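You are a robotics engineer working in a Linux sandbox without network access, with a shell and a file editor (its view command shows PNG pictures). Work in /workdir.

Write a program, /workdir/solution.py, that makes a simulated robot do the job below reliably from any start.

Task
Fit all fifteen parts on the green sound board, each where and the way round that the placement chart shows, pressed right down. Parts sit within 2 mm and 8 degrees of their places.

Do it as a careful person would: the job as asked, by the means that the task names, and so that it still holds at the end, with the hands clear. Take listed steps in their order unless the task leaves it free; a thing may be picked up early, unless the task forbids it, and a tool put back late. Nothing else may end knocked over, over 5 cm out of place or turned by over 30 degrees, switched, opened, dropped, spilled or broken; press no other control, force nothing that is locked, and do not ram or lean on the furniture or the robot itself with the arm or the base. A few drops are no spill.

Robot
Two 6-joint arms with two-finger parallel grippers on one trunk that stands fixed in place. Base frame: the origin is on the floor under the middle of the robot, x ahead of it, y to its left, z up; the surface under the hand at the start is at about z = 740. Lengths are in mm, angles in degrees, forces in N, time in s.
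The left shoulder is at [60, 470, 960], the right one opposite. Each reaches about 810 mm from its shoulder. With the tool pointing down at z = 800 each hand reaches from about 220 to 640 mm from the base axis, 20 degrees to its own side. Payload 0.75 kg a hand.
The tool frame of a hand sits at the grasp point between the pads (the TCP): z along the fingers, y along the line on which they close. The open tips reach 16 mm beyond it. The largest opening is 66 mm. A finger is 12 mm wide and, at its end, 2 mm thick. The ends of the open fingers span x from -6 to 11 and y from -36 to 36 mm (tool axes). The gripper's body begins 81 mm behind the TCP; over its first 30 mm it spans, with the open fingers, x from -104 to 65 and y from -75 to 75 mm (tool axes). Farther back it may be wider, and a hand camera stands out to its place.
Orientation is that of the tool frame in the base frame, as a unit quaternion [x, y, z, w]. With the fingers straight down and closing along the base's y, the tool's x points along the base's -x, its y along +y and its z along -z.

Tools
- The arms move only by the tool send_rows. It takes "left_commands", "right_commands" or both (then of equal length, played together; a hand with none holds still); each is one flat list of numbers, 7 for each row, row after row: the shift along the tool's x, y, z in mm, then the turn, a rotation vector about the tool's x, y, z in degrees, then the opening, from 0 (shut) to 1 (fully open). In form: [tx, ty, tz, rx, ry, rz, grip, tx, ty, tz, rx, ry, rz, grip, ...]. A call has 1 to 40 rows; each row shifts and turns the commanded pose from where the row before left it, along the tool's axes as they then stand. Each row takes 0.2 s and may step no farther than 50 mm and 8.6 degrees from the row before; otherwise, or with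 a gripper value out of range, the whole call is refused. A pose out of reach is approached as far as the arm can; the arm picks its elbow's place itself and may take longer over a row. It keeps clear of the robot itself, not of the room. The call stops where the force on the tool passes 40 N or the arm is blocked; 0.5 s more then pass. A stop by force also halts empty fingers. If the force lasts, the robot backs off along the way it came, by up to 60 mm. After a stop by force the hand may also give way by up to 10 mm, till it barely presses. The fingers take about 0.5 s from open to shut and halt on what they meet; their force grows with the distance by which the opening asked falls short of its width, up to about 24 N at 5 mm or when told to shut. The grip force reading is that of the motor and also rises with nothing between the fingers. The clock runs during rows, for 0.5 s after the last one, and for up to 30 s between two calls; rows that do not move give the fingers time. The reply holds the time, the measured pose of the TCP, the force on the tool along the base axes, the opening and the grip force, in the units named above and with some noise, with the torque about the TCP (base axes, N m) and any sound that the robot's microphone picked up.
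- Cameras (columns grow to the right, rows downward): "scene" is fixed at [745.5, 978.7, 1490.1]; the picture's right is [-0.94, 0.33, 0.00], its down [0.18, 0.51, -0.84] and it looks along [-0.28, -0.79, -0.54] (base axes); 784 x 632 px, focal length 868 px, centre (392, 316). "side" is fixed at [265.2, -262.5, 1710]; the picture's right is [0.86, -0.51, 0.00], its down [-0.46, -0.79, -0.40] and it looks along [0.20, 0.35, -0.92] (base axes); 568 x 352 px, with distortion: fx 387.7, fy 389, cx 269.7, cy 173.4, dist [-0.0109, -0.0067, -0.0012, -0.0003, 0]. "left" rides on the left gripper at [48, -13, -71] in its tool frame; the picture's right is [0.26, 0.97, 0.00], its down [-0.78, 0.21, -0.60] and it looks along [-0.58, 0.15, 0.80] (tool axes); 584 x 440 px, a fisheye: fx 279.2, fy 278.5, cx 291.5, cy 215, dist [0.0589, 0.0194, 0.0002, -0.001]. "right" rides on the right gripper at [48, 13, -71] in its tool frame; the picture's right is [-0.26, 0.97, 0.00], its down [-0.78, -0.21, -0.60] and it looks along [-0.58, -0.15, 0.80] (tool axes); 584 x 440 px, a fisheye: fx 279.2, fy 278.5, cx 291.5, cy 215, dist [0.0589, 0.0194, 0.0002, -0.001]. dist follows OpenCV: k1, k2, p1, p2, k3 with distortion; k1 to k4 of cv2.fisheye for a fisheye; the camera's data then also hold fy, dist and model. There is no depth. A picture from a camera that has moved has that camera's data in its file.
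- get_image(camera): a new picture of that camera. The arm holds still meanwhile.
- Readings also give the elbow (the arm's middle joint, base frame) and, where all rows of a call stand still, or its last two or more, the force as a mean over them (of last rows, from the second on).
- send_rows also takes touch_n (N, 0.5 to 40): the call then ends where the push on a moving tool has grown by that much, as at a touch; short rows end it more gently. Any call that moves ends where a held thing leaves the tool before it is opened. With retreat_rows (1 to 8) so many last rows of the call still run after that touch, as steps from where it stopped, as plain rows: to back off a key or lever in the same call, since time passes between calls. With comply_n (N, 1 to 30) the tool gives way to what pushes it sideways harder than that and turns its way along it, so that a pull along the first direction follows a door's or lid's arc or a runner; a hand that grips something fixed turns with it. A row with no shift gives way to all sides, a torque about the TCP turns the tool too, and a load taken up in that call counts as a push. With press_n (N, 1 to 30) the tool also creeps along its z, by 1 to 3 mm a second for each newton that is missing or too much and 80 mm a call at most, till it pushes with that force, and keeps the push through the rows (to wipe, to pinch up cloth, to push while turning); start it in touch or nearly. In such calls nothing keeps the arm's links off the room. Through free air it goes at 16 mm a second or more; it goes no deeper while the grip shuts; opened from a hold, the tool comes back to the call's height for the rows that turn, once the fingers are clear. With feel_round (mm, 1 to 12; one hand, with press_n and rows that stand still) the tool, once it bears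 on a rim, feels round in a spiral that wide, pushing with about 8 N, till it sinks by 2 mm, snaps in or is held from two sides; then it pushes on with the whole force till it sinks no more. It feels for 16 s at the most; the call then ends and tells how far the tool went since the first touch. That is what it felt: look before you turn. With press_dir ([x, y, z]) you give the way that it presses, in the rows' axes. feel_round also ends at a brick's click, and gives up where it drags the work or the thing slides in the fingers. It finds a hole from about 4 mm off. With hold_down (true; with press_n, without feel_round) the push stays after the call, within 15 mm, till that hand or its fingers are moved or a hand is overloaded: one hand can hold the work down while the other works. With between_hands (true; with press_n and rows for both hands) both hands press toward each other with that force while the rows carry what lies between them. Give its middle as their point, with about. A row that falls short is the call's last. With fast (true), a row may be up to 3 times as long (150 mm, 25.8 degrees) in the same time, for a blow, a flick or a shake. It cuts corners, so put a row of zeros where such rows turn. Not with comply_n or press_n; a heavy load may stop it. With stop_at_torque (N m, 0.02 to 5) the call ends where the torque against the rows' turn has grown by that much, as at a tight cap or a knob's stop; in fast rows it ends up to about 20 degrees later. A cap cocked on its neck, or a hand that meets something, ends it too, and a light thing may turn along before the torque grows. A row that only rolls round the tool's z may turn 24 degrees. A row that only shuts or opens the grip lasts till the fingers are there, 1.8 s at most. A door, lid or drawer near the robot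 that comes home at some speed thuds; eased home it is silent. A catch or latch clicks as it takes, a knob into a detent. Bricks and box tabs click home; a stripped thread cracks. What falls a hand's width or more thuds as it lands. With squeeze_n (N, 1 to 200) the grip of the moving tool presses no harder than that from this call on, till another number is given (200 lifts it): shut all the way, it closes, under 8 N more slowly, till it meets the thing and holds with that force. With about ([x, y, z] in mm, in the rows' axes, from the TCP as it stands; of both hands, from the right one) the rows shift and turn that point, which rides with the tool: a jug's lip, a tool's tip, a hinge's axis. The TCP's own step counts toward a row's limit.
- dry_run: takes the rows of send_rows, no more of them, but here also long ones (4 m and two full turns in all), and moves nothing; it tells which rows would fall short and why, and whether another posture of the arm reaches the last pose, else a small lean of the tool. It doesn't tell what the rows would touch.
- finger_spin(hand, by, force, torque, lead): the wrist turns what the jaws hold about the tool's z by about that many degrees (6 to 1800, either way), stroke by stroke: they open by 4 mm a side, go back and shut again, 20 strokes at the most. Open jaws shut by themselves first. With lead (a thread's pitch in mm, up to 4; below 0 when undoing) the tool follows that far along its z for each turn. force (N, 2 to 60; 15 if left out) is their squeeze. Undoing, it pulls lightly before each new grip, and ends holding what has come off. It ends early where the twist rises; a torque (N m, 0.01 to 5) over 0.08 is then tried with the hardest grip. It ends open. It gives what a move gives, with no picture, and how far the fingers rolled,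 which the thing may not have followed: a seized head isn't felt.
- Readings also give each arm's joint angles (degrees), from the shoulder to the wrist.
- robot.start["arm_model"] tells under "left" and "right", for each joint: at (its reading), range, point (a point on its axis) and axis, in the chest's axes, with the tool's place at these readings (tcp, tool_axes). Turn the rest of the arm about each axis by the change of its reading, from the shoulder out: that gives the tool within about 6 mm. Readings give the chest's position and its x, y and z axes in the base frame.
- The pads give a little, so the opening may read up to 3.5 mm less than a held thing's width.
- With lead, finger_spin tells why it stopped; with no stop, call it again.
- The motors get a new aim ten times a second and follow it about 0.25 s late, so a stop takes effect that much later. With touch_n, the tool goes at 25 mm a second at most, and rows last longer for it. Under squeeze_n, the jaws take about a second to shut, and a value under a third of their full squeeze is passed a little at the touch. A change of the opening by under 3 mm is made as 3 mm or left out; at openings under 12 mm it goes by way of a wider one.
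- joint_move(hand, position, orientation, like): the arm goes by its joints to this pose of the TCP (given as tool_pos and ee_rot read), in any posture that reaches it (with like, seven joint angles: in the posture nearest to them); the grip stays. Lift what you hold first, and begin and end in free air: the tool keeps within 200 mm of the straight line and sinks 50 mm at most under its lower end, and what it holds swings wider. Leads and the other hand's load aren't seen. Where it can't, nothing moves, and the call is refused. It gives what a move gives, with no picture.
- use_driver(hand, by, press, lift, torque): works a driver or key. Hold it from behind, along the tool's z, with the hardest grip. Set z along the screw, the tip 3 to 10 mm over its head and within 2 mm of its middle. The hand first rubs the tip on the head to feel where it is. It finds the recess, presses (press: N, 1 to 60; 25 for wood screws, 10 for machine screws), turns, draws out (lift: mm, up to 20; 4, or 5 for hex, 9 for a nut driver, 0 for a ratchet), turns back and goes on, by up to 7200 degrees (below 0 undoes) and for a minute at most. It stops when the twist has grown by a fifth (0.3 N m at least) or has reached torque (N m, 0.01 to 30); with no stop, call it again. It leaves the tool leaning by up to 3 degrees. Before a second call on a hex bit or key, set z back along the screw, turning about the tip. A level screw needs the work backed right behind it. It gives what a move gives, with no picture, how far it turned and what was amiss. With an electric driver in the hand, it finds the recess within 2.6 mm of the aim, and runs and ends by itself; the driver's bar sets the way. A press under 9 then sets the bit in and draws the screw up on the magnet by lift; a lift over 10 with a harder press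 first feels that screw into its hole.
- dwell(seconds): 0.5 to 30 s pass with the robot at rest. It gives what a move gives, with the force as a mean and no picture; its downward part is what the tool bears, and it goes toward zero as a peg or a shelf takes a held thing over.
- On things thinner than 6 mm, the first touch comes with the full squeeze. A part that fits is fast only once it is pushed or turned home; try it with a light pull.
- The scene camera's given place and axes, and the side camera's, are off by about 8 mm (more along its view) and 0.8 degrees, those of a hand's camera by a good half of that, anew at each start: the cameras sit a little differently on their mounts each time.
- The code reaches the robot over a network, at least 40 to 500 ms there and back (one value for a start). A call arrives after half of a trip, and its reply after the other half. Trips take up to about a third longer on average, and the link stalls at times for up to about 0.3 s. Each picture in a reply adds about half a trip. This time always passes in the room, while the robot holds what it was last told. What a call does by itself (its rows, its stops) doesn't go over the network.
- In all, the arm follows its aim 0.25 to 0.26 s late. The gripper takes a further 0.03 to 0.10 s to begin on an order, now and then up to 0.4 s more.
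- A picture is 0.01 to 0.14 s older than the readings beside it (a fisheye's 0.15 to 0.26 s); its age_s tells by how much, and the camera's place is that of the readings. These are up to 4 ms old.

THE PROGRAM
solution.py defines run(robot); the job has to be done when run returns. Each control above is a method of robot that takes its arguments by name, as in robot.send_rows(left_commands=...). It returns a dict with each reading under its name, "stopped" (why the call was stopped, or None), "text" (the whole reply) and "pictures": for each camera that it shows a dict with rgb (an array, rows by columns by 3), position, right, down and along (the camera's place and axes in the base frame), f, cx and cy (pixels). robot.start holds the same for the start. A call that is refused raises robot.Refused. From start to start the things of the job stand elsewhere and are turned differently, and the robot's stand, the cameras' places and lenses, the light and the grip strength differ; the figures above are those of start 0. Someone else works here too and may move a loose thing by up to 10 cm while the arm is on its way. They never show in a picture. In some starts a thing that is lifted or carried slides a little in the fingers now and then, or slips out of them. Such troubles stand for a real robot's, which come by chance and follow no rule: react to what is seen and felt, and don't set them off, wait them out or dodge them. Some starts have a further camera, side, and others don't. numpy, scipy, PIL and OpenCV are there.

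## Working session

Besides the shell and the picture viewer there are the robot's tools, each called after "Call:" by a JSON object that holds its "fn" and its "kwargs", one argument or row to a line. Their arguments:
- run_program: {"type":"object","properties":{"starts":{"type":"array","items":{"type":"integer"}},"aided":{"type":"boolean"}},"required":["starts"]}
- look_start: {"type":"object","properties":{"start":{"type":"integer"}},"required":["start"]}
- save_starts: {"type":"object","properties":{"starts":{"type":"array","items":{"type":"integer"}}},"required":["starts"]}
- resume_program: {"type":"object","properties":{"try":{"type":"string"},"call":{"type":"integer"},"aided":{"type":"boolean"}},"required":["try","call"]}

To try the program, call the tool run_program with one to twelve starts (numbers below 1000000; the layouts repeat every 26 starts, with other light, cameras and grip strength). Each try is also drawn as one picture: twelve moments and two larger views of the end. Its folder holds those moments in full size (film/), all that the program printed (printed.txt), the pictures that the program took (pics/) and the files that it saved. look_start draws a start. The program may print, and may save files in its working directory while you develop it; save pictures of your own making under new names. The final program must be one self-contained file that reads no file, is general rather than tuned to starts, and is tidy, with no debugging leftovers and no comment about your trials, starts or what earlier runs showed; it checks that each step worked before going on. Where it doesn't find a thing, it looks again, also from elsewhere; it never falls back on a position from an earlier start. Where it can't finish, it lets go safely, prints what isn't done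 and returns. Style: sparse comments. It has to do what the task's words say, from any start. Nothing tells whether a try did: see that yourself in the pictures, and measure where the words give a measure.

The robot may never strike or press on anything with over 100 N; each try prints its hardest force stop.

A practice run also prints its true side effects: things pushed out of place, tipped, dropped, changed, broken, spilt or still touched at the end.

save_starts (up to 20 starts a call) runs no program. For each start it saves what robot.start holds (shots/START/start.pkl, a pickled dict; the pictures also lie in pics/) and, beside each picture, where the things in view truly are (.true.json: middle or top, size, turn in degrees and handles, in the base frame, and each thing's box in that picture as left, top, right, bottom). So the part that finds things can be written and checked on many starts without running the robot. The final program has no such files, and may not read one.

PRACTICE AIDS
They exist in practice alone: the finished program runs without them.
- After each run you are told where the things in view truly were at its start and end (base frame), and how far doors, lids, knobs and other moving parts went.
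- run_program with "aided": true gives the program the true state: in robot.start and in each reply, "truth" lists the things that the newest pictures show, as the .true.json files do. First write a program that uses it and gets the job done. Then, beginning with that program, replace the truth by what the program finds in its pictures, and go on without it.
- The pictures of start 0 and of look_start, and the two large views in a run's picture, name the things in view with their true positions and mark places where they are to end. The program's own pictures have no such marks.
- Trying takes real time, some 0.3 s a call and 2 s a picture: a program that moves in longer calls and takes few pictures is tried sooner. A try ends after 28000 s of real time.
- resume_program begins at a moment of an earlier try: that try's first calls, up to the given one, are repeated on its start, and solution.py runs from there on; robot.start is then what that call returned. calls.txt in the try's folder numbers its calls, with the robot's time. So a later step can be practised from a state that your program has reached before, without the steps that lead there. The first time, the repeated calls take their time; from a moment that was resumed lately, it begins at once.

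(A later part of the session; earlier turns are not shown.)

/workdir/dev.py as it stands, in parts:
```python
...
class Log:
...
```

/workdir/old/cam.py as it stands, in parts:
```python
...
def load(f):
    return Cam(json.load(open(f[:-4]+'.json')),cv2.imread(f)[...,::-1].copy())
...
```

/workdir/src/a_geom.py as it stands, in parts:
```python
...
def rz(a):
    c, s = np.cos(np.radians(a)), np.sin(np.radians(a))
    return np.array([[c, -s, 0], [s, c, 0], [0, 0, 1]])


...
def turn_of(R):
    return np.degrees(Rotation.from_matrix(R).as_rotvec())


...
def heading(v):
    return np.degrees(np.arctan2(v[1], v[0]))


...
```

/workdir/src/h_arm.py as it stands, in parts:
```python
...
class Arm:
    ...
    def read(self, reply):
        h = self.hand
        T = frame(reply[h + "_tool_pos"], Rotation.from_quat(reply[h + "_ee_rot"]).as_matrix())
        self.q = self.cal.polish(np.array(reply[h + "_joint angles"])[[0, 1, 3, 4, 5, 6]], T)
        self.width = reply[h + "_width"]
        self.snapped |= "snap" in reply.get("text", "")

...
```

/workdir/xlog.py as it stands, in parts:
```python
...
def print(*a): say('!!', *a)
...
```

```bash
cd /workdir; export OMP_NUM_THREADS=1; sed -n 20,60p dev.py | cut -c1-240; cat src/e_shapes.py
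```

```text
    if q is None:return None
    return v.at(C.tool(q)@C.mount)
def zoom(v,p,r=24,n=260,up=Z):
    d=np.array(p,float)-v.T[:3,3];d/=norm(d);a=np.cross(d,up);a/=norm(a);b=np.cross(d,a)
    g=np.linspace(-r,r,n);P=np.array(p)+g[None,:,None]*a+g[:,None,None]*b
    uv=v.project(P).astype(np.float32);return cv2.remap(v.rgb,uv[...,0],uv[...,1],cv2.INTER_CUBIC)
BOARDS={s:(522,-20) for s in range(26)}
for _s in (1,4,6,7,11,17,19,20,24):BOARDS[_s]=(522,-120)
BOARDS.update({5:(572,-70),9:(572,-120),14:(572,-20),22:(522,-220)})
KIND={'amplifier module':'amplifier','audio transformer':'transformer','buzzer':'buzzer','choke coil':'choke','film capacitor':'film cap','large capacitor':'large cap','power jack':'jack','relay':'relay','small capacitor':'small cap','termi
def plot(series,w=260,h=260,title=''):
    im=np.full((h,w,3),255,np.uint8);al=np.vstack([np.c_[x,y] for x,y in series]);lo,hi=al.min(0),al.max(0);hi=hi+1e-9
    cols=[(200,0,0),(0,140,0),(0,0,220),(200,120,0),(150,0,150),(0,150,150),(0,0,0)]
    for k,(x,y) in enumerate(series):
        p=((np.c_[x,y]-lo)/(hi-lo)*[w-20,-(h-40)]+[10,h-20]).astype(np.int32)
        cv2.polylines(im,[p],False,cols[k%7],1,cv2.LINE_AA)
        for a in p: cv2.circle(im,tuple(map(int,a)),2,cols[k%7],-1)
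    cv2.putText(im,f'{title} x {lo[0]:.2f}..{hi[0]:.2f} y {lo[1]:.2f}..{hi[1]:.2f}',(2,12),0,.35,(0,0,0),1);return im
def loadlog(p):
    L=pickle.load(open(f'/workdir/runs/{p}/log.pkl','rb'));out=[]
    for tag,d in L['views']:
        v=View.__new__(View);v.__dict__.update(d);out.append((tag,v))
    return L,out
def overlay(view,thing,things=(),n=200,r=None,others=()):
    r=r or thing.shape.radius+2;p=thing.centre
    d=p-view.T[:3,3];d/=norm(d);a=np.cross(d,[.02,0,1]);a/=norm(a);b=np.cross(d,a)
    g=np.linspace(-r,r,n);P=p+g[None,:,None]*a+g[:,None,None]*b
    uv=view.project(P).astype(np.float32);im=cv2.remap(view.rgb,uv[...,0],uv[...,1],cv2.INTER_CUBIC)
    im=(np.clip(im*view.gains*1.1,0,255)/255)**.8*255
    for t,col in [(thing,(255,0,255))]+[(o,(255,255,0)) for o in others]:
        f=t.shape.cast(t.T,view.T[:3,3],P-view.T[:3,3])[1]
        e=(f!=np.roll(f,1,0))|(f!=np.roll(f,1,1));e&=(np.indices(f.shape).sum(0)%4<2);im[e]=col
    return im.astype(np.uint8)
def rest_pose(shape,R,p,z=TABLE):
    c=np.vstack([np.array(list(itertools.product(*zip(q['low'],q['high'])))) for q in shape.pieces])@R.T
    m=R@shape.middle;return frame([p[0]-m[0],p[1]-m[1],z-c[:,2].min()],R)

def prep(s):
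    L,V=loadlog(f'020_start{s}')
    for tag,v in V:
        v.slack=.6


# ---------------------------------------------------------------- shapes

SLABS = np.array([X, Y, Z, -X, -Y, -Z])


def box(colour, x, y, z):
    """A span is a half width or a pair of ends."""
    low, high = np.array([(-s, s) if np.isscalar(s) else s for s in (x, y, z)], float).T
    return dict(colour=colour, normals=SLABS, offsets=np.r_[high, -low], low=low, high=high, wall=None)


def rod(colour, radius, span, at=(0, 0, 0), axis=2, y_most=np.inf):
    spans = [span if i == axis else (at[i] - radius, at[i] + radius) for i in range(3)]
    spans[1] = (spans[1][0], min(spans[1][1], y_most))
    return dict(box(colour, *spans), wall=(np.array(at, float), np.arange(3) != axis, radius))


def outline(piece):
    corners = np.array(list(itertools.product(*zip(piece["low"], piece["high"]))))
    if not piece["wall"]:
        return corners
    at, across, radius = piece["wall"]
    rim = np.repeat(corners[[0, -1]], 24, 0)
    angles = np.radians(np.arange(48) * 15)
    rim[:, across] = at[across] + radius * np.c_[np.cos(angles), np.sin(angles)]
    return np.minimum(rim, piece["high"])


class Shape:
    """A union of convex pieces."""

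    def __init__(self, *pieces):
        self.pieces = pieces
        self.colours = np.array([list(COLOURS).index(p["colour"]) for p in pieces])
        self.low, self.high = np.min([p["low"] for p in pieces], 0), np.max([p["high"] for p in pieces], 0)
        self.middle, self.radius = (self.low + self.high) / 2, norm(self.high - self.low) / 2
        self.corners = np.array(list(itertools.product(*zip(self.low, self.high))))
        self.hull = np.vstack([outline(piece) for piece in pieces])

    def cast(self, T, eye, rays):
        """For each frame and ray: how far along it the shape is met, and the facet (colour * 8 + face, or -1)."""
        shape, T = T.shape[:-2] + rays.shape[:-1], T.reshape(-1, 4, 4)
        back, rays = T[:, :3, :3].swapaxes(1, 2).astype(np.float32), rays.reshape(-1, 3).T.astype(np.float32)
        eyes, ways, lengths = np.einsum("nij,nj->ni", back, eye - T[:, :3, 3]), back @ rays, (rays * rays).sum(0)
        d = np.hstack(ways)
        depth, facet = np.full(d.shape[1], np.inf, np.float32), np.full(d.shape[1], -1, np.int16)
        for colour, piece in zip(self.colours, self.pieces):
            to, size = (piece["low"] + piece["high"]) / 2 - eyes, (piece["high"] - piece["low"]) / 2
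            beyond = ((to * to).sum(1, keepdims=True) - size @ size).astype(np.float32)
            near = np.flatnonzero((to[:, None].astype(np.float32) @ ways)[:, 0] ** 2 > lengths * beyond)
            r, owner = d[:, near], near // len(lengths) if len(T) > 1 else [0]
            slope = piece["normals"].astype(np.float32) @ r + np.float32(1e-9)
            t = (piece["offsets"] - eyes @ piece["normals"].T).astype(np.float32).T[:, owner] / slope
            enter, leave = np.where(slope < 0, t, -np.inf), np.where(slope > 0, t, np.inf).min(0)
            if piece["wall"]:
                at, across, radius = piece["wall"]
                e, r = (eyes - at).T[across][:, owner], r[across].astype(float)
                a, b = (r * r).sum(0) + 1e-12, (e * r).sum(0)
                root = np.sqrt(np.maximum(b * b - a * ((e * e).sum(0) - radius ** 2), 0))
                enter, leave = np.vstack([enter, (-b - root) / a]), np.minimum(leave, (root - b) / a)
            first = enter.max(0)
            hit = (first < leave) & (first > 0) & (first < depth[near])
            depth[near[hit]], facet[near[hit]] = first[hit], colour * 8 + enter[:, hit].argmax(0)
        return depth.reshape(shape), facet.reshape(shape)


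def part_shape(kind, *pieces):
    return Shape(*pieces, *[rod("metal", .72, (-PIN, 0), at) for at in pin_places(kind)])


def capacitor(kind, colour, r, h):
    return part_shape(kind, rod(colour, r, (0, h)), rod("white", r + .05, (.4, h - .4), y_most=-.785 * r),
                      rod("grey", r * .755, (h, h + .05)), box("white", r * .4, (-.9 * r, -.5 * r), (h, h + .1)))


def finger(side, width):
    """One tapered finger in the tool frame."""
    normals = np.array([[1, 0, .3], [-1, 0, .42], [0, side, .45], [0, -side, -.07], Z, -Z])
    through = np.array([[7.5, 0, 16], [-3.5, 0, 16], [0, side * (width / 2 + 1.5), 16],
                        [0, side * width / 2, 16], [0, 0, 16], [0, 0, -42]])
    normals /= norm(normals, axis=1, keepdims=True)
    y = sorted([side * width / 2, side * (width / 2 + 28)])
    tip = dict(box("hand", 30, y, (-42, 16)), normals=normals, offsets=(normals * through).sum(1))
    return [tip, box("hand", (-31, 29), sorted([side * (width / 2 + 5), side * (width / 2 + 28)]), (-76, -38))]


def gripper(width):
    return Shape(*finger(1, width), *finger(-1, width), box("hand", 21, 77, (-102, -74)),
                 box("hand", (-41, 31), 22, (-200, -84)), box("hand", (-116, -40), 24, (-143, -94)))


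PARTS = {
    "buzzer": part_shape("buzzer", rod("black", 8.5, (0, 12.3)), rod("white", 4.6, (12.3, 12.35))),
    "jack": part_shape("jack", box("black", 7.8, 5.4, (0, 12.9)), rod("metal", 4.5, (-8.5, -7.8), (0, 0, 6.9), 0),
                       rod("black", 3, (-8.55, -7.8), (0, 0, 6.9), 0)),
    "relay": part_shape("relay", box("sky", 7.7, 9.45, (0, 16))),
    "terminal": part_shape("terminal", box("green", 6, 7.95, (0, 15.8)),
                           *[rod("grey", 2.8, (15.8, 16.1), (0, y, 0)) for y in (-4, 4)],
                           *[box("black", (-6.05, -6), (y - 2.4, y + 2.4), (3, 8)) for y in (-4, 4)]),
    "film cap": part_shape("film cap", box("yellow", 4.25, 9.5, (0, 16))),
    "choke": part_shape("choke", rod("holder", 7.5, (0, 3)), rod("copper", 6.7, (3, 14)), rod("holder", 7.5, (14, 17))),
    "volume": part_shape("volume", box("grey", 6.5, 7.45, (0, 8.8)), rod("white", 5.8, (8.8, 21.8))),
    "transformer": part_shape("transformer", box("grey", 4.1, 11, (0, 19.9)), box("yellow", 8.4, 6.1, (-.05, 15.6))),
    "small cap": capacitor("small cap", "brown", 6.5, 20.8),
    "large cap": capacitor("large cap", "navy", 9, 29.7),
    "voice module": part_shape("voice module", box("black", 3.45, 11.9, (0, 7)), box("red", (-.2, 2.1), 12.9, (7, 26.9)),
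                               box("white", (-3.2, -.2), 7.9, (10.5, 22.9))),
    "amplifier": part_shape("amplifier", box("black", (-2.8, 6.9), 12.2, (0, 27.8)), box("black", (-7, -2.8), 8, (0, 12))),
}
ROUND = {"small cap", "large cap", "choke", "buzzer"}
EITHER_WAY = {"relay", "film cap", "transformer", "volume", "choke", "buzzer"}
PAD = Shape(box("pad", 90, 50, (0, 12)))
HOLDER = Shape(box("holder", 76, 104, (-14, -.1)), box("board", 62, 90, (-1, 0)),
               *[box("brass", (x - 4, x + 4), y, (0, 3)) for x in (-24, 18) for y in ((-103, -87), (87, 103))])
LUMP = Shape(rod("black", 13, (-6, 14)))
```

```bash
cd /workdir; cat src/i_plan.py
```

```text
# ---------------------------------------------------------------- planning

TIP = np.array([2, 0, 16.0])
HOVER = 45.0
REGRASP = 2.0
PLATFORM = (175, 835)


def gripper_points():
    """Points on the shut gripper, how they move with the opening, and the room that each wants beneath it."""
    points, depths = [], [-75, -48, -20, 0, 16]
    for z in (16, 13, 10, 6, 2, -3, -8, -14, -20, -27, -34, -41, -48, -57, -66, -75):
        low, high, inner, outer = (np.interp(z, depths, row) for row in (
            [-31, -29, -19, -11, -3.5], [29, 28, 16, 11.5, 7.5], [6, 5, 3, 1, 0], [26, 26, 19, 9, 1.5]))
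        ring = [(x, outer) for x in np.linspace(low, high, int((high - low) / 7) + 2)]
        ring += [(x, y) for x in (low, high) for y in np.linspace(inner, outer, int(outer / 8) + 2)[:-1]]
        points += [(x, side * y, z, side / 2) for x, y in ring for side in (-1, 1)]
    for xs, ys, zs in (((-21, 21), np.linspace(-77, 77, 14), (-102, -74)), ((43, 65), (-26, -13, 0, 13, 26), (-95, -72)),
                       ((-104, -80, -60), (-24, -12, 0, 12, 24), (-95,)), ((-116,), (-24, -12, 0, 12, 24), (-105, -143)),
                       ((-45, 45), (-30, -10, 10, 30), (-130, -165, -200))):
        points += [(x, y, z, 0) for x, y, z in itertools.product(xs, ys, zs)]
    points = np.array(points, np.float32)
    return points[:, :3], points[:, 3:] * Y.astype(np.float32), np.interp(points[:, 2], [-60, 10], [5, 1])


class Space:
    """Tells where a gripper has room, coming from straight above."""

    POINTS, SPREAD, BENEATH = gripper_points()
    # Spare opening, room to the sides and beneath, and the cost of making do with them.
    FITS = ((7, 4, 0, 0), (5, 2, 0, .35), (3.5, 1, 0, 1), (3.5, 1, -1.2, 3.5))

    def __init__(self, heights):
        self.heights, self.grown = heights, {}

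    def over(self, points, side):
        if side not in self.grown:
            self.grown[side] = cv2.dilate(self.heights, disc(side))
        return points[..., 2] - np.where(points[..., 0] < PLATFORM[0], PLATFORM[1], self.grown[side][cells(points)])

    def room(self, poses, openings, side):
        """The least height of each gripper over what lies within side of it."""
        poses, openings = poses.astype(np.float32), np.broadcast_to(openings, len(poses)).astype(np.float32)
        least = np.empty(len(poses))
        for i in range(0, len(poses), 500):
            T, opening = poses[i:i + 500], openings[i:i + 500, None, None]
            points = (self.POINTS + opening * self.SPREAD) @ T[:, :3, :3].swapaxes(1, 2) + T[:, None, :3, 3]
            least[i:i + 500] = (self.over(points, side) - self.BENEATH).min(1)
        return least

    def costs(self, arms, poses, widths, pushing=False, grace=0):
        """For each arm and pose the cost of gripping or letting go there, and for each pose the opening."""
        keys = np.round(np.c_[poses[:, :3, 1:3].reshape(-1, 6) * 40, poses[:, :3, 3] * 2, widths] + .123)
        _, first, back = np.unique(keys @ np.sqrt(np.arange(2, 12) + np.pi), return_index=True, return_inverse=True)
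        poses, widths, raised = poses[first], widths[first], poses[first]
        raised[:, 2, 3] += HOVER
        qs = np.array([[arm.cal.joints(T) for T in (poses, raised)] for arm in arms])
        free = np.array([arm.cal.leeway(q).min(0) for arm, q in zip(arms, qs)])
        # A push needs shoulder travel in hand.
        strain = np.maximum(1 - free / 12, 0) ** 2 * 1.3 + 3 * np.maximum(.8 - free, 0)
        strain += pushing * 1.5 * np.fmax(qs[:, 0, :, 1] - HIGH[1] + 3, 0)
        tight, openings = np.full(len(poses), np.inf), np.zeros(len(poses))
        reached = free > -.4
        left = np.flatnonzero(reached.any(0) & (poses[:, 2, 2] < -.5 + grace / 8))
        for spare, side, beneath, cost in self.FITS:
            opening = np.maximum(widths[left] + spare, 12.5)
            fits = self.room(poses[left], opening, side) >= beneath - grace / 2
            tight[left[fits]], openings[left[fits]] = cost, opening[fits]
            left = left[~fits]
        return (np.where(reached, strain, np.inf) + tight)[:, back], openings[back]

    def open_spots(self, middle):
        """Free places on the mat, near the given one, to set a part down."""
        points = grid(290, 500, -420, 320, 10, TABLE)
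        clear = cv2.distanceTransform((self.heights < TABLE + 1).astype(np.uint8), cv2.DIST_L2, 5)[cells(points)]
        merit = np.where(clear > 32, np.minimum(clear, 75) - .16 * norm(points - middle, axis=-1), -np.inf)
        spots = []
        while len(spots) < 5 and merit.max() > -np.inf:
            spots.append(points[np.unravel_index(merit.argmax(), merit.shape)])
            merit[norm(points - spots[-1], axis=-1) < 55] = -np.inf
        return spots


@functools.lru_cache(16)
def grasps(kind, offset):
    """Tool frames in the part's frame, and for each the width held, a cost, and its azimuth."""
    shape, found = PARTS[kind], []
    tall = shape.high[2]
    for azimuth in range(offset, 360, 15 if kind in ROUND else 90):
        up, width = lying(kind, azimuth)[2], np.ptp(shape.hull @ rz(azimuth)[:, 1])
        table = (up, (shape.hull @ up).min() + 1.35)
        for lean, camera_up in itertools.product((22, 30, 38, 45, 52, 60, 72, 90, 110, 128, 135, 142), (0, 1)):
            R = leaning(azimuth, lean, camera_up)
            usual = max(tall / 2 + 3 * R[2, 2], 5.5)
            for height in [usual] + [tall - 9] * int(lean < 65 and tall - 9 > usual + 2):
                def deepest(normal, floor):
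                    return (height * normal[2] - 5.5 * abs(normal @ R[:, 0]) - floor) / max(-normal @ R[:, 2], .01)
                standing = min(6, deepest(Z, 2) if lean < 90 else deepest(-Z, 1.35 - tall))
                depths = [min(standing, deepest(*table))]
                for depth in depths + [standing] * int(standing > depths[0] + 1.5):
                    cost = .08 * max(3 - depth, 0) + .02 * (height - usual) + .25 * (lean < 60 and not camera_up)
                    if depth > -3.6:
                        found.append((frame(height * Z + depth * R[:, 2] - R @ TIP, R), width, cost, azimuth))
    return [np.array(column) for column in zip(*found)]


def loose_grasps(part):
    """Like grasps, but askew, end to end or tilted: good only for moving a lying part into the open."""
    hull, middle = part.hull, apply(part.T, Z * part.shape.high[2] / 2)
    round_, found = part.kind in ROUND, []
    for skew, lean, camera_up in itertools.product(range(0, 360, 15), (0, 14, 28, 40, 50), (0, 1)):
        azimuth, off = heading(part.T[:3, 2]) + skew, abs(wrap(2 * skew)) / 2
        if round_ and 30 < off < 75:
            continue
        for tilt in (0, -12, 12, -24, 24) if round_ and off <= 15 else (0, -10, 10):
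            R = turn(tilt * rz(azimuth)[:, 0]) @ leaning(azimuth, lean, camera_up)
            across = (hull - middle) @ R[:, 1]
            width, centre = np.ptp(across), middle + R[:, 1] * (across.max() + across.min()) / 2
            droop = 5.5 * abs(R[2, 0]) + (width / 2 + 4) * abs(R[2, 1])
            deep = min((centre[2] - droop - hull[:, 2].min() - 1.35) / -R[2, 2], 5)
            shallow = 1 if round_ or off > 45 else (centre[2] - 5.5 * abs(R[2, 0]) - hull[:, 2].max() + 7) / -R[2, 2]
            for depth, shift in itertools.product({deep, min(deep, shallow, 1)}, (0, -4, 4, 8)[:3 + (np.ptp(hull @ rz(azimuth)[:, 0]) > 27)]):
                if depth > (-.5 if round_ and off < 45 else -9):
                    tip = centre + depth * R[:, 2] + shift * rz(azimuth)[:, 0]
                    cost = min(off, 90 - off) / 25 + .6 * (off > 45) + abs(tilt) / (50 if round_ else 14)
                    found.append((inverse(part.T) @ frame(tip - R @ TIP, R), width,
                                  cost + abs(shift) / 8 + .08 * max(3 - depth, 0)))
    return [np.array(column) for column in zip(*found)]


Step = collections.namedtuple("Step", "cost arm grasp opening goal release last")


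class Route:
    """The cheapest way to seat a part, with stops on the mat to take it anew where needed."""

    def __init__(self, arms, space, part, seat, failed=()):
        self.arms, self.space, self.part, self.failed = arms, space, part, failed
        roll = int(heading(-part.T[2, :3]) + 360.5) % 15 if part.kind in ROUND else 0
        self.frames, self.widths, self.fees, self.azimuths = grasps(part.kind, roll)
        pick, self.openings = space.costs(arms, part.T @ self.frames, self.widths)
        self.pick = pick + self.fees + 2 * abs((part.T @ self.frames)[:, 2, 1]) + self.doubt(self.frames)
        self.seats = np.array([seat] + [seat @ frame(R=rz(180))] * (part.kind in EITHER_WAY))
        self.spots = space.open_spots([370, seat[1, 3] / 3, TABLE])

    def doubt(self, frames):
        """The cost of resembling grasps that did not work."""
        return sum(1.2 * (((self.part.T @ frames)[:, :3, :3] * T[:3, :3]).sum((1, 2)) > 2.9) for T in self.failed)

    def first_step(self):
        """None when there is no way."""
        steps = [self.cheapest(self.pick, self.frames, self.openings, self.seats, self.widths, 0, True)]
        if steps[0].cost > REGRASP and self.spots:
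            poses, values = self.stops()
            steps += [self.by_way_of(poses[:, :, r], values[..., r], self.pick, self.frames, self.openings, self.widths)
                      for r in range(poses.shape[2]) if np.isfinite(values[..., r]).any()]
            if self.pick.min() > .7 and abs(self.part.T[2, 2]) < .7:
                r = (poses[0, 0, :, 2, :3] @ self.part.T[2, :3]).argmax()
                frames, widths, fees = loose_grasps(self.part)
                pick, openings = self.space.costs(self.arms, self.part.T @ frames, widths)
                pick += fees + .3 + self.doubt(frames)
                steps.append(self.by_way_of(poses[:, :, r], values[..., r], pick, frames, openings, widths, .45))
        best = min(steps, key=lambda step: step.cost)
        return best if np.isfinite(best.cost) else None

    def from_hand(self, arm, fallback):
        """The step that rests what the arm holds on the mat, if need be with the fallback's axes."""
        poses, values = self.stops()
        goals = [(poses[:, :, r], np.fmin(values[..., r], 20)) for r in range(poses.shape[2])]
        spare = np.array([[resting(self.part.kind, rz(yaw) @ fallback, spot).T for yaw in range(0, 360, 15)]
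                          for spot in self.spots])
        pick, width = np.array([[0 if a is arm else np.inf] for a in self.arms]), np.ptp(arm.held.hull[:, 1:2], axis=0)
        return min((self.by_way_of(*goal, pick, inverse(arm.held.T)[None], width, width, tilt)
                    for goal, tilt in [(goal, .2) for goal in goals] + [((spare, np.full(spare.shape[:2], 30)), 1)]),
                   key=lambda step: step.cost)

    def cheapest(self, pick, frames, openings, goals, widths, onward, last):
        tools = goals[:, None] @ frames
        put, releases = self.space.costs(self.arms, tools.reshape(-1, 4, 4), np.tile(widths, len(goals)), last)
        total = pick[:, None] + put.reshape(-1, *tools.shape[:2]) + np.reshape(onward, (-1, 1))
        a, k, g = np.unravel_index(total.argmin(), total.shape)
        return Step(total.min(), self.arms[a], frames[g], openings[g], goals[k], releases[k * len(frames) + g], last)

    def by_way_of(self, poses, values, pick, frames, openings, widths, tilt=.02):
        tools = frame([500, 0, poses[0, 0, 2, 3]], poses[0, 0, :3, :3]) @ frames
        suited = np.flatnonzero(np.isfinite(pick).any(0) & (tools[:, 2, 2] < -.55) & (abs(tools[:, 2, 1]) < tilt))
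        suited = suited[Space(relief([])).room(tools[suited], widths[suited] + 3.5, 1) > -1.2]
        g = suited[np.argsort(pick[:, suited].min(0))[:16]]
        if not len(g):
            return Step(np.inf, *[None] * 6)
        return self.cheapest(pick[:, g], frames[g], openings[g], poses.reshape(-1, 4, 4), widths[g], values + REGRASP, False)

    def stops(self):
        """Poses on the mat by spot, yaw and rest, and what it costs to seat the part from each."""
        kind, frames, arms = self.part.kind, self.frames, self.arms
        rests = [lying(kind, roll) for roll in np.unique(self.azimuths)] + [rx(180)] * (kind != "voice module")
        rests = np.array([resting(kind, R, 0 * Z).T for R in rests])
        tools = rests[:, None] @ frames
        rest, grasp = np.nonzero((tools[..., 2, 2] < -.55) & (abs(tools[..., 2, 1]) < .02))
        poses = np.array([[frame(spot, rz(yaw)) for yaw in range(0, 360, 15)] for spot in self.spots])[:, :, None] @ rests
        tools = poses[:, :, rest] @ frames[grasp]
        hold = self.space.costs(arms, tools.reshape(-1, 4, 4), np.tile(self.widths[grasp], len(self.spots) * 24))[0]
        hold = hold.reshape(len(arms), *tools.shape[:3])
        onward = np.min([self.space.costs(arms, T @ frames, self.widths, True)[0] for T in self.seats], 0)
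        for _ in range(3):
            taken = (hold + self.fees[grasp] + onward[:, None, None, grasp]).min(0)
            values = np.stack([taken[..., rest == r].min(-1, initial=np.inf) for r in range(len(rests))], -1)
            # A part seldom lands just as meant, so its neighbours in yaw count too.
            values = .7 * values + .15 * sum(np.minimum(np.roll(values, k, 1), values + 2) for k in (-1, 1))
            values += .03 * np.arange(len(self.spots))[:, None, None]
            np.minimum.at(onward.T, grasp, (hold + values[..., rest] + REGRASP).min((1, 2)).T)
        return poses, values
```

```bash
cd /workdir; export OMP_NUM_THREADS=1; sed -n '/^class Log/,/^def \|^[A-Z]/p' dev.py | cut -c1-240 | head -30; cat > t_push2.py <<'E'
exec(open('/workdir/dev.py').read())
for run in sys.argv[1:]:
    L=Log(run);P=pickle.load(open(f'runs/{run}/log.pkl','rb'));V=P['views']
    for e in P['events']:
        if e['what']!='push' or not e['snapped']: continue
        a=[v for v in V if v['n']<e['n']][-1];b=[v for v in V if v['n']>e['n']][0];h=a['hand'];A,B=a['tools'][h],b['tools'][h]
        az=heading(A[:3,2]);R=rz(-az);o=np.array(e['out'])
        rot=R@turn_of(B[:3,:3]@A[:3,:3].T)
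        print(run[-2:],e['n'],a['held'][h][0],f'az {az:.0f} lean {np.degrees(np.arccos(-A[2,2])):.0f} rot',rot.round(1),'dq',(b['q']-a['q']).round(1))
        print('     ',' '.join(f'{r[0]:g}:{(R@r[2:5])[0]:.1f},{(R@r[2:5])[1]:.1f},{-r[4]:.1f}' for r in o))
E
python t_push2.py 036_start{36,38,44,46}
```

```text
class Log:
    def __init__(s,run):
        s.dir=f'/workdir/runs/{run}';s.L=pickle.load(open(s.dir+'/log.pkl','rb'));s.V={d['n']:d for d in s.L['views']};s.E=s.L['events']
        s.files=sorted(glob.glob(s.dir+'/pics/*.png'),key=lambda f:int(os.path.basename(f).split('_')[0]))[-len(s.V):];s.files=dict(zip(s.V,s.files))
        s.start=int(run.split('start')[1].split('_')[0]);s.board=list(s.L['states'].values())[0]['board'] if s.L['states'] else None
    def view(s,n):
        d=s.V[n];v=loadview(s.files[n]);v.T=d['T'];v.free=clear_pixels(v,inverse(d['tools'][d['hand']])@v.T,d['width']);return v
    def things(s,n): return [th(p) for p in s.V[n]['things']]
    def shot(s,n,hand,slack):
        d=s.V[n];back=inverse(d['tools'][hand]);v=s.view(n);v=v.at(back@v.T);v.slack,v.drift=(.02,v.drift) if d['hand']==hand else (.3,1.5*back[:3,:3])
        return v,[Thing('hand',gripper(d['widths'][hand]+1),np.eye(4))]+[t.at(back@t.T) for t in s.things(n)]
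    def truth(s,n,kind):
        off=s.board[:3,3]-np.r_[BOARDS[s.start%26],754]
        return [(np.array(t['centre'])+off,t) for t in s.V[n]['truth'] if KIND.get(t['name'])==kind]
    def holds(s):
        for e in s.E:
            if e['what']=='hold':
                ns=[n for n in s.V if n<=e['n']][-e['shots']:];hand=[h for h,p in s.V[ns[-1]]['held'].items() if p][0];yield e,ns,hand
36 44 choke az 78 lean 53 rot [-0.1  0.5  2.9] dq [-0.7  2.7 -2.3 -1.3  2.7 -1.4]
      1.5:0.9,0.5,-0.8 3.5:0.9,0.2,-0.6 6:-0.6,0.2,0.1 9:-1.0,0.0,0.8 11:-0.9,0.0,1.1 13:-1.0,0.1,1.4 13:-0.3,0.0,1.9 13:-0.6,-0.4,2.2 13:-0.6,-0.4,2.3 13:-0.5,-0.4,2.4 13:-1.1,0.0,7.5
36 83 choke az 82 lean 40 rot [-0.8 -1.4  1.8] dq [-0.5  1.3  1.   4.2 -1.3 -6.5]
      1.5:0.0,-0.0,-0.1 3.5:-0.3,-0.1,0.3 6:-0.7,0.1,0.2 9:-1.8,0.3,2.1 11:-2.3,0.3,4.3 13:-2.0,0.3,4.8 13:-1.0,0.0,6.5
36 296 choke az 77 lean 46 rot [-1.1 -1.5  1.9] dq [-0.5  1.7  0.8  6.2 -0.5 -8.8]
      1.5:1.4,0.8,-0.7 3.5:1.2,0.9,-0.7 6:-1.3,-0.3,0.1 9:-1.1,-0.3,0.3 11:-1.3,-0.4,2.4 13:-2.0,-0.0,6.0 13:-1.3,-0.3,6.7
36 365 choke az 81 lean 36 rot [0.3 0.6 2.6] dq [-0.5  2.8 -3.1  0.3  2.4 -2.4]
      1.5:1.1,0.1,-0.2 3.5:1.1,0.2,-0.2 6:-1.5,-0.4,0.4 9:-1.9,-0.3,0.3 11:-1.8,-0.3,0.5 13:-1.7,-0.3,0.5 13:-2.0,-0.2,1.7 13:-2.0,-0.2,1.7 13:-1.9,-0.4,2.0 13:-2.3,0.2,6.1 13:-2.0,0.0,6.5 13:-1.8,-0.2,7.0
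36 407 choke az 77 lean 28 rot [ 0.3 -0.1  4.8] dq [-1.   2.6 -2.1  2.7  1.7 -6.8]
      1.5:0.1,-0.2,-0.9 3.5:-0.6,-0.1,-0.6 6:-0.8,-0.1,-0.4 9:-2.1,-0.2,-0.3 11:-2.1,-0.3,-0.2 13:-2.0,-0.3,-0.3 13:-1.1,-0.3,1.1 13:-1.2,-0.3,1.5 13:-1.8,-0.2,6.4 13:-1.7,-0.3,6.6 13:-1.6,-0.3,6.7 13:-1.5,-0.4,6.6 13:-1.6,-0.4,6.9
38 76 choke az -78 lean 46 rot [ 0.9 -1.1 -1.7] dq [-0.7  1.9 -0.3  4.5  0.4 -6.8]
      1.5:1.1,-0.5,-0.5 3.5:0.4,-0.6,0.1 6:0.1,-0.5,0.3 9:-1.1,0.0,1.4 11:-1.2,-0.1,1.5 13:-1.2,0.1,1.5 13:-1.5,-0.0,1.6 13:-1.1,0.2,1.8 13:-1.3,0.1,6.8
38 111 choke az -82 lean 39 rot [ 0.4 -0.1 -0.8] dq [-0.5  1.5  0.1  1.8 -0.8 -3.3]
      1.5:1.5,-0.0,-0.9 3.5:-1.5,0.0,0.9 6:-2.3,-0.4,2.3 9:-3.5,-0.1,4.6 11:-2.7,0.1,6.5
38 142 choke az -90 lean 24 rot [-0.6  1.   2.3] dq [-0.1  1.8 -0.6 -0.9 -0.7  2.4]
      1.5:0.8,-0.5,-0.4 3.5:0.7,-0.5,-0.4 6:-2.8,-0.8,0.3 9:-3.2,-0.4,1.4 11:-3.5,0.5,3.0 13:-3.7,0.2,6.4 13:-1.9,-0.1,8.5
38 216 choke az -67 lean 45 rot [ 0.4 -0.2 -1.6] dq [-0.4  2.  -0.   6.1  0.2 -8. ]
      1.5:0.4,0.2,-0.1 3.5:0.7,-0.2,-0.0 6:0.2,-0.0,0.3 9:-0.1,0.1,1.2 11:-0.2,0.3,1.7 13:-0.3,0.5,1.8 13:-0.9,1.0,1.8 13:-1.1,1.0,2.0 13:-2.1,0.2,7.6
38 249 choke az -58 lean 36 rot [ 0.4 -0.9  1.2] dq [-0.1  1.2  1.4  0.5 -3.8 -0. ]
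      1.5:0.7,0.4,-0.2 3.5:-0.6,1.1,1.4 6:-0.8,1.0,1.3 9:-1.3,0.9,1.7 11:-2.8,0.6,6.0 13:-2.7,0.7,6.1 13:-2.8,0.8,6.6
38 285 choke az -58 lean 23 rot [-0.1 -0.1  2.9] dq [ 0.5  0.8  2.5 -1.4 -3.7  3.9]
      1.5:-1.1,-1.0,0.3 3.5:-0.8,-1.1,0.3 6:-0.9,-1.0,0.4 9:-0.9,-0.9,0.4 11:-1.2,-0.6,2.0 13:-1.6,-0.2,2.7 13:-2.5,-0.0,7.3 13:-2.2,0.1,7.3 13:-1.5,0.0,7.9
44 79 small cap az 78 lean 45 rot [-0.9 -0.2 -0.6] dq [-0.1  1.6  0.6  3.2 -2.  -4. ]
      1.5:0.4,0.4,0.5 3.5:0.6,0.3,0.9 6:0.2,0.3,1.2 9:-0.3,0.3,3.7 11:-0.4,0.0,7.2
44 129 small cap az 79 lean 45 rot [-0.6  1.2 -0.8] dq [ 0.9  1.2  0.5 -0.1 -2.5  0. ]
      1.5:0.5,0.5,-0.8 3.5:0.6,0.5,-0.5 6:0.4,0.4,0.3 9:0.4,0.2,0.4 11:0.4,0.2,0.5 13:-0.4,0.1,1.2 13:-0.4,0.1,1.3 13:-0.6,0.1,1.5 13:-1.4,-0.1,7.1
44 154 small cap az 75 lean 45 rot [-1.1 -0.5  2.1] dq [-0.5  1.7 -0.2  3.2  0.3 -6. ]
      1.5:0.1,0.5,-0.7 3.5:0.3,0.7,-0.0 6:0.3,0.6,0.8 9:0.3,0.5,0.8 11:0.3,0.3,1.1 13:-0.6,0.3,4.0 13:-0.7,-0.0,7.6
44 231 small cap az 82 lean 44 rot [-1.1 -0.9 -0.6] dq [-0.2  0.9  2.2  5.  -2.8 -6.1]
      1.5:-0.1,0.4,1.0 3.5:-0.9,0.1,1.9 6:-1.1,0.1,3.3 9:-1.3,0.1,7.3
44 268 small cap az 80 lean 39 rot [-2.  -0.8 -0.1] dq [ 0.   0.5  2.8  3.8 -4.  -5.6]
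      1.5:0.8,-0.4,0.2 3.5:0.2,-0.5,1.2 6:-0.3,-0.5,1.7 9:-0.4,-0.6,2.2 11:-0.7,-0.4,2.9 13:-2.0,-0.4,6.7
46 70 small cap az 85 lean 45 rot [-2.2  0.5 -1.6] dq [ 0.4  0.8  2.   3.8 -4.1 -4.6]
      1.5:1.2,-0.6,-1.1 3.5:-0.6,-0.5,-0.3 6:-0.8,-0.5,-0.3 9:-0.8,-0.7,-0.2 11:-0.9,-0.8,-0.1 13:-0.8,-0.8,-0.1 13:-0.7,-0.7,-0.1 13:-0.8,-0.9,0.3 13:-1.8,-0.5,5.9
46 99 small cap az 84 lean 37 rot [-1.8  0.2 -0.5] dq [-0.3  1.3  1.   2.3 -3.  -3.8]
      1.5:0.7,-0.4,-0.1 3.5:0.3,-0.3,1.2 6:-1.0,-0.6,2.3 9:-1.2,-0.4,3.8 11:-1.3,-0.7,7.6
46 134 small cap az 75 lean 35 rot [-0.9  0.6  4.7] dq [-0.7  2.6 -1.9 -0.8  1.9 -4.6]
      1.5:-1.1,-0.8,-0.2 3.5:-1.2,-1.1,-0.1 6:-1.3,-0.8,0.7 9:-1.4,-0.9,0.8 11:-1.2,-1.0,0.9 13:-1.2,-1.0,1.0 13:-0.8,-1.1,1.2 13:-0.5,-0.8,2.8 13:-1.0,-0.7,7.4
46 160 small cap az 83 lean 35 rot [-0.8  0.3 -0.8] dq [-0.1  1.3  1.   1.7 -2.6 -2.3]
      1.5:-0.2,-0.4,1.0 3.5:-0.8,-0.5,1.7 6:-1.0,-0.4,2.0 9:-1.4,-0.5,2.5 11:-1.9,-0.5,7.4
46 187 small cap az 78 lean 35 rot [-1.8 -0.1  1.6] dq [-0.3  1.6  1.1  2.9 -2.1 -6.2]
      1.5:0.1,-0.4,0.5 3.5:-0.1,-0.5,1.0 6:-1.1,-0.4,1.7 9:-1.1,-0.6,1.7 11:-1.1,-0.7,2.0 13:-1.3,-0.8,2.4 13:-2.2,-1.0,7.7
46 239 small cap az 80 lean 36 rot [-1.4 -0.   0.2] dq [-0.   1.5  1.   2.7 -2.6 -4.3]
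      1.5:0.1,0.2,0.6 3.5:-0.2,0.1,1.6 6:-0.2,-0.2,3.1 9:-0.3,-0.1,4.6 11:-1.1,-0.2,7.5
46 261 small cap az 78 lean 36 rot [-1.6 -0.3  0.1] dq [-0.1  1.6  1.4  3.8 -2.9 -5.5]
      1.5:-0.9,0.1,0.2 3.5:-0.9,0.0,0.7 6:-1.6,-0.1,1.5 9:-1.7,-0.0,3.9 11:-2.0,-0.2,7.4
```

```bash
cd /workdir; cat src/g_bench.py
```

```text
# ---------------------------------------------------------------- what lies on the table

AREA = (220, 800, -680, 560)


def clear_pixels(view, mount, width):
    """Where a hand camera sees past its own fingers."""
    pixels = np.indices(view.free.shape)[::-1, ::4, ::4].transpose(1, 2, 0) + 1.5
    hidden = gripper(width).cast(np.eye(4), mount[:3, 3], view.at(mount).rays(pixels))[1] >= 0
    hidden |= norm(pixels - view.c, axis=-1) > 1.17 * view.f[0]
    hidden = cv2.dilate(hidden.astype(np.uint8), np.ones((3, 3)))
    return view.free & (1 - cv2.resize(hidden, view.free.shape[::-1], interpolation=cv2.INTER_NEAREST))


def cells(points):
    """Indices into a map of the area with one cell a millimetre."""
    i = np.clip(points[..., 0] - AREA[0] + .5, 0, AREA[1] - AREA[0])
    j = np.clip(points[..., 1] - AREA[2] + .5, 0, AREA[3] - AREA[2])
    return i.astype(int), j.astype(int)


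def relief(things):
    """Map of the heights of the things' tops."""
    heights = np.full((AREA[1] - AREA[0] + 1, AREA[3] - AREA[2] + 1), TABLE, np.float32)
    for thing in things:
        corners = apply(thing.T, thing.shape.corners)
        low, high = np.floor(corners.min(0)), np.ceil(corners.max(0))
        points, eye = grid(low[0], high[0], low[1], high[1], 1, TABLE), thing.centre + 3000 * Z
        depth = thing.shape.cast(thing.T, eye, points - eye)[0]
        heights[cells(points)] = np.maximum(heights[cells(points)], eye[2] - depth * (eye[2] - TABLE))
    return heights


def find_pads(views):
    points, votes = grid(*AREA, 3, TABLE + 12), 0
    for view in views:
        r, g, b = (view.sample(points) * view.gains).transpose(2, 0, 1)
        pale = (np.minimum(g, b) > 115) & (r > .75 * g)
        votes = votes + (2. * pale - 1) * view.sample(points, view.free) * 300 / norm(points - view.T[:3, 3], axis=-1)
    offsets, scores = grid(-117, 117, -117, 117, 3), []
    for yaw in range(-90, 90, 3):
        outside = (abs(offsets @ rz(yaw))[..., :2] - PAD.high[:2]).max(-1)
        inner, rim = outside < 0, (outside >= 0) & (outside < 12)
        scores.append(cv2.filter2D(np.tanh(votes), -1, inner / inner.sum() - rim / rim.sum()))
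    scores, pads = np.array(scores), []
    while len(pads) < 2 and scores.max() > 1.2:
        k, i, j = np.unravel_index(scores.argmax(), scores.shape)
        pad = Thing("pad", PAD, frame(points[i, j] - 12 * Z, rz(3 * k - 90)))
        scores[:, norm(points - points[i, j], axis=-1) < 95] = 0
        patches = [facing(v, pad, [], 8) for v in nearest(views, pad.centre, 60)[:4]]
        pads.append(slide(pad, patches, 1.2))
    return pads


def nearest(views, point, radius):
    """The views that show the place, the best first."""
    rated = [(norm(v.T[:3, 3] - point) / (v.sees(point, radius) + .01) ** 2, v) for v in views]
    return [v for rate, v in sorted(rated, key=lambda r: r[0]) if rate < 900]


def slide(thing, patches, step=.4):
    """The thing shifted and turned on the level till it fits the pictures."""
    def vary(x):
        return thing.moved([x[0], x[1], 0, 0, 0, x[2]])
    return vary(align(patches, vary, [4, 4, 8], [step, step, 2], 8))


def strangeness(views, points, things):
    """Positive where the pictures agree that something unknown is at the points; and how well they see there."""
    total, weights = 0, 1e-6
    for view in views:
        patch = Patch(view, points, things)
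        weight = patch.valid * (250 / norm(patch.rays, axis=-1)) ** 2
        total, weights = total + weight * np.clip(1.5 - patch.known, -6, 2.5), weights + weight
    return total / weights, weights


def odd_places(views, things):
    """Guessed heights of the big unknown things, and the small unknown spots with their strength, strongest first."""
    points = grid(*AREA, 2)
    points[..., 2] = relief(things)[::2, ::2] + 6
    odd, weights = strangeness(views, points, things)
    mask = ((odd > 0) | (weights < .2)).astype(np.uint8)
    big = cv2.morphologyEx(cv2.morphologyEx(mask, cv2.MORPH_CLOSE, disc(2)), cv2.MORPH_OPEN, disc(9))
    _, labels, stats, _ = cv2.connectedComponentsWithStats(big)
    big[stats[labels, cv2.CC_STAT_AREA] < 700] = 0
    clutter = TABLE + big * np.minimum(20 + 4.4 * cv2.distanceTransform(big, cv2.DIST_L2, 5), 220)
    mass = blur((mask & (1 - cv2.dilate(big, disc(2)))).astype(np.float32), 3) * np.minimum(weights, 1)
    spots = []
    while mass.max() > .12 and len(spots) < 40:
        spots.append((mass.max(), points[np.unravel_index(mass.argmax(), mass.shape)]))
        mass[norm((points - spots[-1][1])[..., :2], axis=-1) < 20] = 0
    return clutter.repeat(2, 0).repeat(2, 1)[:-1, :-1], spots


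def red_spot(views, things):
    """Where on the pads a thin red board shows best."""
    points, red = grid(*AREA, 2, TABLE + 34), 0
    for view in views:
        logs = np.log(view.sample(points) * view.gains + 12)
        steep = (view.T[2, 3] - points[..., 2]) / norm(view.T[:3, 3] - points, axis=-1)
        red = red + (likelihood(logs, *COLOURS["red"]) > 2) * view.sample(points, view.free) * steep ** 6
    red = blur(red * (abs(relief(things)[::2, ::2] - TABLE - PAD.high[2]) < 1), 4)
    return [(1, points[np.unravel_index(red.argmax(), red.shape)] - 16 * Z)] * int(red.max() > .005)


def relocated(part, view, things):
    """The part where one picture shows it, near where it was thought to be, and how well it matches there."""
    wide = facing(view, part, things, 14, 1.6)
    moved = climb(lambda x: part.moved([x[0], x[1], 0, 0, 0, x[2]]), [wide], [3, 3, 4], 6)
    fits = [slide(start, [facing(view, start, things, 5)]) for start in (part, moved)]
    stays, moves = rate([wide], fits)
    best = fits[int(moves > stays + .06 * abs(stays))]
    return best, match(wide, best)


@functools.cache
def lying(kind, roll):
    """A part's axes on its side, with the face up that a hand leaning toward that azimuth is on."""
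    shape = PARTS[kind]
    return max((ry(90 + tilt) @ rz(-roll) for tilt in range(-18, 19)),
               key=lambda R: ((shape.hull - Z * shape.high[2] / 2) @ R[2]).min())


def resting(kind, R, place):
    """The part with these axes, its body over the place and its lowest point at the place's height."""
    shape = PARTS[kind]
    p = place - R[:, 2] * shape.high[2] / 2
    return Thing(kind, shape, frame([p[0], p[1], place[2] - (shape.hull @ R[2]).min()], R))


def footing(place, heights):
    """The levels on which a part may rest at the place, and whether it may lean on an edge."""
    near, around = (heights[cells(grid(-r, r, -r, r, 4) + place)] for r in (4, 20))
    levels = [level for level in (TABLE, TABLE + PAD.high[2], BOARD_TOP) if (abs(near - level) < 1).any()]
    return levels or [BOARD_TOP], np.ptp(around) > 5


def rough_fits(place, levels, beside_edge, views, things, kinds):
    """The best fit near the place for each way that each kind can rest, the best first."""
    step, reach = 1.5, 7
    points = grid(-33, 33, -33, 33, step) + np.r_[place[:2], np.mean(levels) + 8]
    patches, inner = [Patch(view, points, things) for view in views], len(points) - 2 * reach
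    windows = [np.lib.stride_tricks.sliding_window_view(p.evidence, (inner, inner), (1, 2))
               .reshape(len(COLOURS), -1, inner * inner) for p in patches]
    fits = []
    for kind, level in itertools.product(kinds, levels):
        rolls = range(0, 180 if kind in EITHER_WAY else 360, 45 if kind in ROUND else 90)
        rests = [(lying(kind, roll), 0) for roll in (rolls[:1] if kind in ROUND & EITHER_WAY else rolls)]
        if beside_edge and level == levels[0]:
            rests += [(ry(24) @ R, 0) for R, _ in rests]
        upright = [(np.eye(3), PIN)] if level > TABLE + 5 else [(np.eye(3), 0)] * (kind == "buzzer")
        for R, sunk in rests + [(rx(180), 0)] + upright:
            tries = [resting(kind, rz(yaw) @ R, np.r_[place[:2], level - sunk]) for yaw in range(0, 360, 18)]
            frames, total = np.array([t.T for t in tries]), 0
            for patch, window in zip(patches, windows):
                depth, facet = PARTS[kind].cast(frames, patch.eye, patch.rays[reach:-reach, reach:-reach])
                colours = np.where(patch.eye[2] + depth * patch.rays[0, 0, 2] > level - 1, facet // 8, -1)
                for c in set(PARTS[kind].colours):
                    total = total + (colours == c).reshape(len(tries), -1).astype(np.float32) @ window[c].T
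            k, i, j = np.unravel_index(total.argmax(), (len(tries), 2 * reach + 1, 2 * reach + 1))
            fits.append((total.max(), tries[k].moved([(i - reach) * step, (j - reach) * step, 0, 0, 0, 0])))
    return sorted(fits, key=lambda fit: -fit[0])


def refined(thing, views, things, rounds=7):
    patches = [facing(view, thing, things, 5) for view in views]
    return thing.moved(align(patches, thing.moved, [2, 2, 2, 5, 5, 5], [.4, .4, .4, 2, 2, 2], rounds))


def same_pose(a, b):
    turns = [np.eye(3), rz(180)] if a.kind in EITHER_WAY else [np.eye(3)]
    return a.kind == b.kind and min(norm(turn_of(a.T[:3, :3].T @ b.T[:3, :3] @ R)) for R in turns) < 35


def look_alikes(thing):
    turns = list(Rotation.create_group("O").as_matrix())
    if thing.kind in ROUND:
        turns = [R @ rz(roll) for R in (np.eye(3), rx(180)) for roll in range(0, 360, 12)]
    return [thing.turned(R) for R in turns]


def settle(thing, patches, beside_edge):
    """The thing slid, turned and rolled as its support allows till its colours fit."""
    across = np.cross(Z, thing.T[:3, 2]) * beside_edge

    def vary(x):
        return thing.turned(rz(x[4] * (thing.kind in ROUND))).moved([*x[:3], *(x[3] * Z + x[5] * across)])
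    return climb(vary, patches, [1.5, 1.5, .3 + beside_edge, 8, 20, 6])


def recognise(candidates, beside_edge, views, things):
    """The part that explains the pictures best, its score, and its lead over the next best, which is also given."""
    around = Thing("", Shape(rod("mat", 17, 17)), frame(candidates[0].centre))
    coarse, fine = ([facing(view, around, things, 2, size) for view in views] for size in (2.6, .9))
    climbed = [settle(thing, coarse, beside_edge) for thing in candidates]
    scores = np.array([rate(coarse, [thing])[0] for thing in climbed])
    rated, seen = [], []
    for k in np.argsort(-scores)[:3]:
        if scores[k] >= scores.max() - .15 * abs(scores.max()) and not any(same_pose(climbed[k], t) for t in seen):
            seen.append(refined(climbed[k], views, things))
            alike = [t for t in look_alikes(seen[-1]) if t.hull[:, 2].min() > TABLE - 4] + seen[-1:]
            alike = [alike[i] for i in np.argsort(-rate(coarse, alike))[:12]]
            rated += zip(rate(fine, alike), alike)
    for _ in range(2):
        score, best = max(rated, key=lambda r: r[0])
        rival_score, rival = max([r for r in rated if not same_pose(r[1], best)] + [(0, best)], key=lambda r: r[0])
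        for thing in (best, rival):
            if not any(thing is t for t in seen):
                seen.append(refined(thing, views, things, 4))
                rated = [r for r in rated if r[1] is not thing] + [(rate(fine, seen[-1:])[0], seen[-1])]
    return best, score, score - rival_score, rival


def levelled(part, levels):
    """The part put square on its support, where it nearly is so."""
    roll = heading(-part.T[2, :3])
    roll = round(roll) if part.kind in ROUND else 90 * round(roll / 90)
    up = max((lying(part.kind, roll % 360)[2], Z, -Z), key=lambda up: up @ part.T[2, :3])
    tilt = np.degrees(np.cross(part.T[:3, :3] @ up, Z))
    square = part.moved(np.r_[0, 0, 0, tilt])
    drop = min((square.hull[:, 2].min() - level + sunk for level in levels for sunk in (0, PIN * (up[2] > .99))), key=abs)
    return square.moved([0, 0, -drop, 0, 0, 0]) if norm(tilt) < 7 and abs(drop) < 2.5 else part


def telling(a, b, sights):
    """For each line of sight, how differently the two things look along it."""
    counts = []
    for sight in sights:
        eye, across = a.centre - 150 * sight, np.linalg.svd(sight[None])[2][1:]
        rays = 150 * sight + grid(-18, 18, -18, 18, 1.2)[..., :2] @ across
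        one, other = (t.shape.cast(t.T, eye, rays)[1] // 8 for t in (a, b))
        counts.append((one != other).sum())
    return np.array(counts) / (max(counts) + 1)


# ---------------------------------------------------------------- a part in the hand, in the tool's frame

def squeezed(held, width):
    """The part once the fingers have squared and centred it; they may have passed its pins by."""
    closing = held.T[1, :3]
    normal = np.round(closing / abs(closing).max() * .5001)
    if held.kind in ROUND and not normal[2]:
        normal = np.r_[closing[:2], 0] / norm(closing[:2])
    held = held.moved(np.r_[0, 0, 0, np.degrees(np.cross(held.T[:3, :3] @ normal, Y))])
    across = min(held.hull[:, 1], held.hull[held.shape.hull[:, 2] > -1, 1], key=lambda y: abs(np.ptp(y) - width - 1))
    return held.moved([0, -(across.max() + across.min()) / 2, 0, 0, 0, 0]), np.ptp(across)


def slipped(held, x):
    return held.turned(rz(x[3] * (held.kind in ROUND))).moved([x[0], x[4], x[1], x[5], x[2], x[6]])


def align_held(held, shots):
    """The part lined up with the shots, and patches of them that are put right."""
    patches = [facing(view, held, things, 5) for view, things in shots]
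    x = align(patches, lambda x: slipped(held, x), [2, 2, 5, 10, .25, .7, .7], [.4, .4, 2, 4, .4, 2, 2], 8)
    held = slipped(held, x)
    return held, [facing(view.at(shifted(view.T, -p.shift)), held, things, 5) for (view, things), p in zip(shots, patches)]


def fit_held(held, shots):
    """The part as these views, each with the things round it, show it in the fingers."""
    coarse = [facing(view, held, things, 12, 1.6) for view, things in shots]
    found = climb(lambda x: slipped(held, np.r_[x, 0, 0, 0]), coarse, [2.5, 2.5, 10, 8], 7)
    apart = norm(gap(found.T, held.T) / [1, 1, 1, 4, 4, 4]) > 2
    fits = [align_held(start, shots) for start in [held, found][:1 + apart]]
    scores = np.array([rate(patches, [fit])[0] for fit, patches in fits])
    held, patches = fits[int(scores[-1] > scores[0] + .06 * abs(scores[0]))]
    alike = [t for t in look_alikes(held) if abs(np.ptp(t.hull[:, 1]) - np.ptp(held.hull[:, 1])) < 2.5]
    leads = np.array([rate([patch], alike) - rate([patch], [held]) for patch in patches])
    bonus = [250 * same_pose(t, held) + 60 * np.allclose(t.T, held.T) for t in alike]
    # The hand's own camera looks against the light, so each of the other pictures must agree to a change.
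    best = alike[np.where(leads[1:].min(0) > -150, leads.sum(0) + bonus, -np.inf).argmax()]
    return align_held(best, shots)[0]
```

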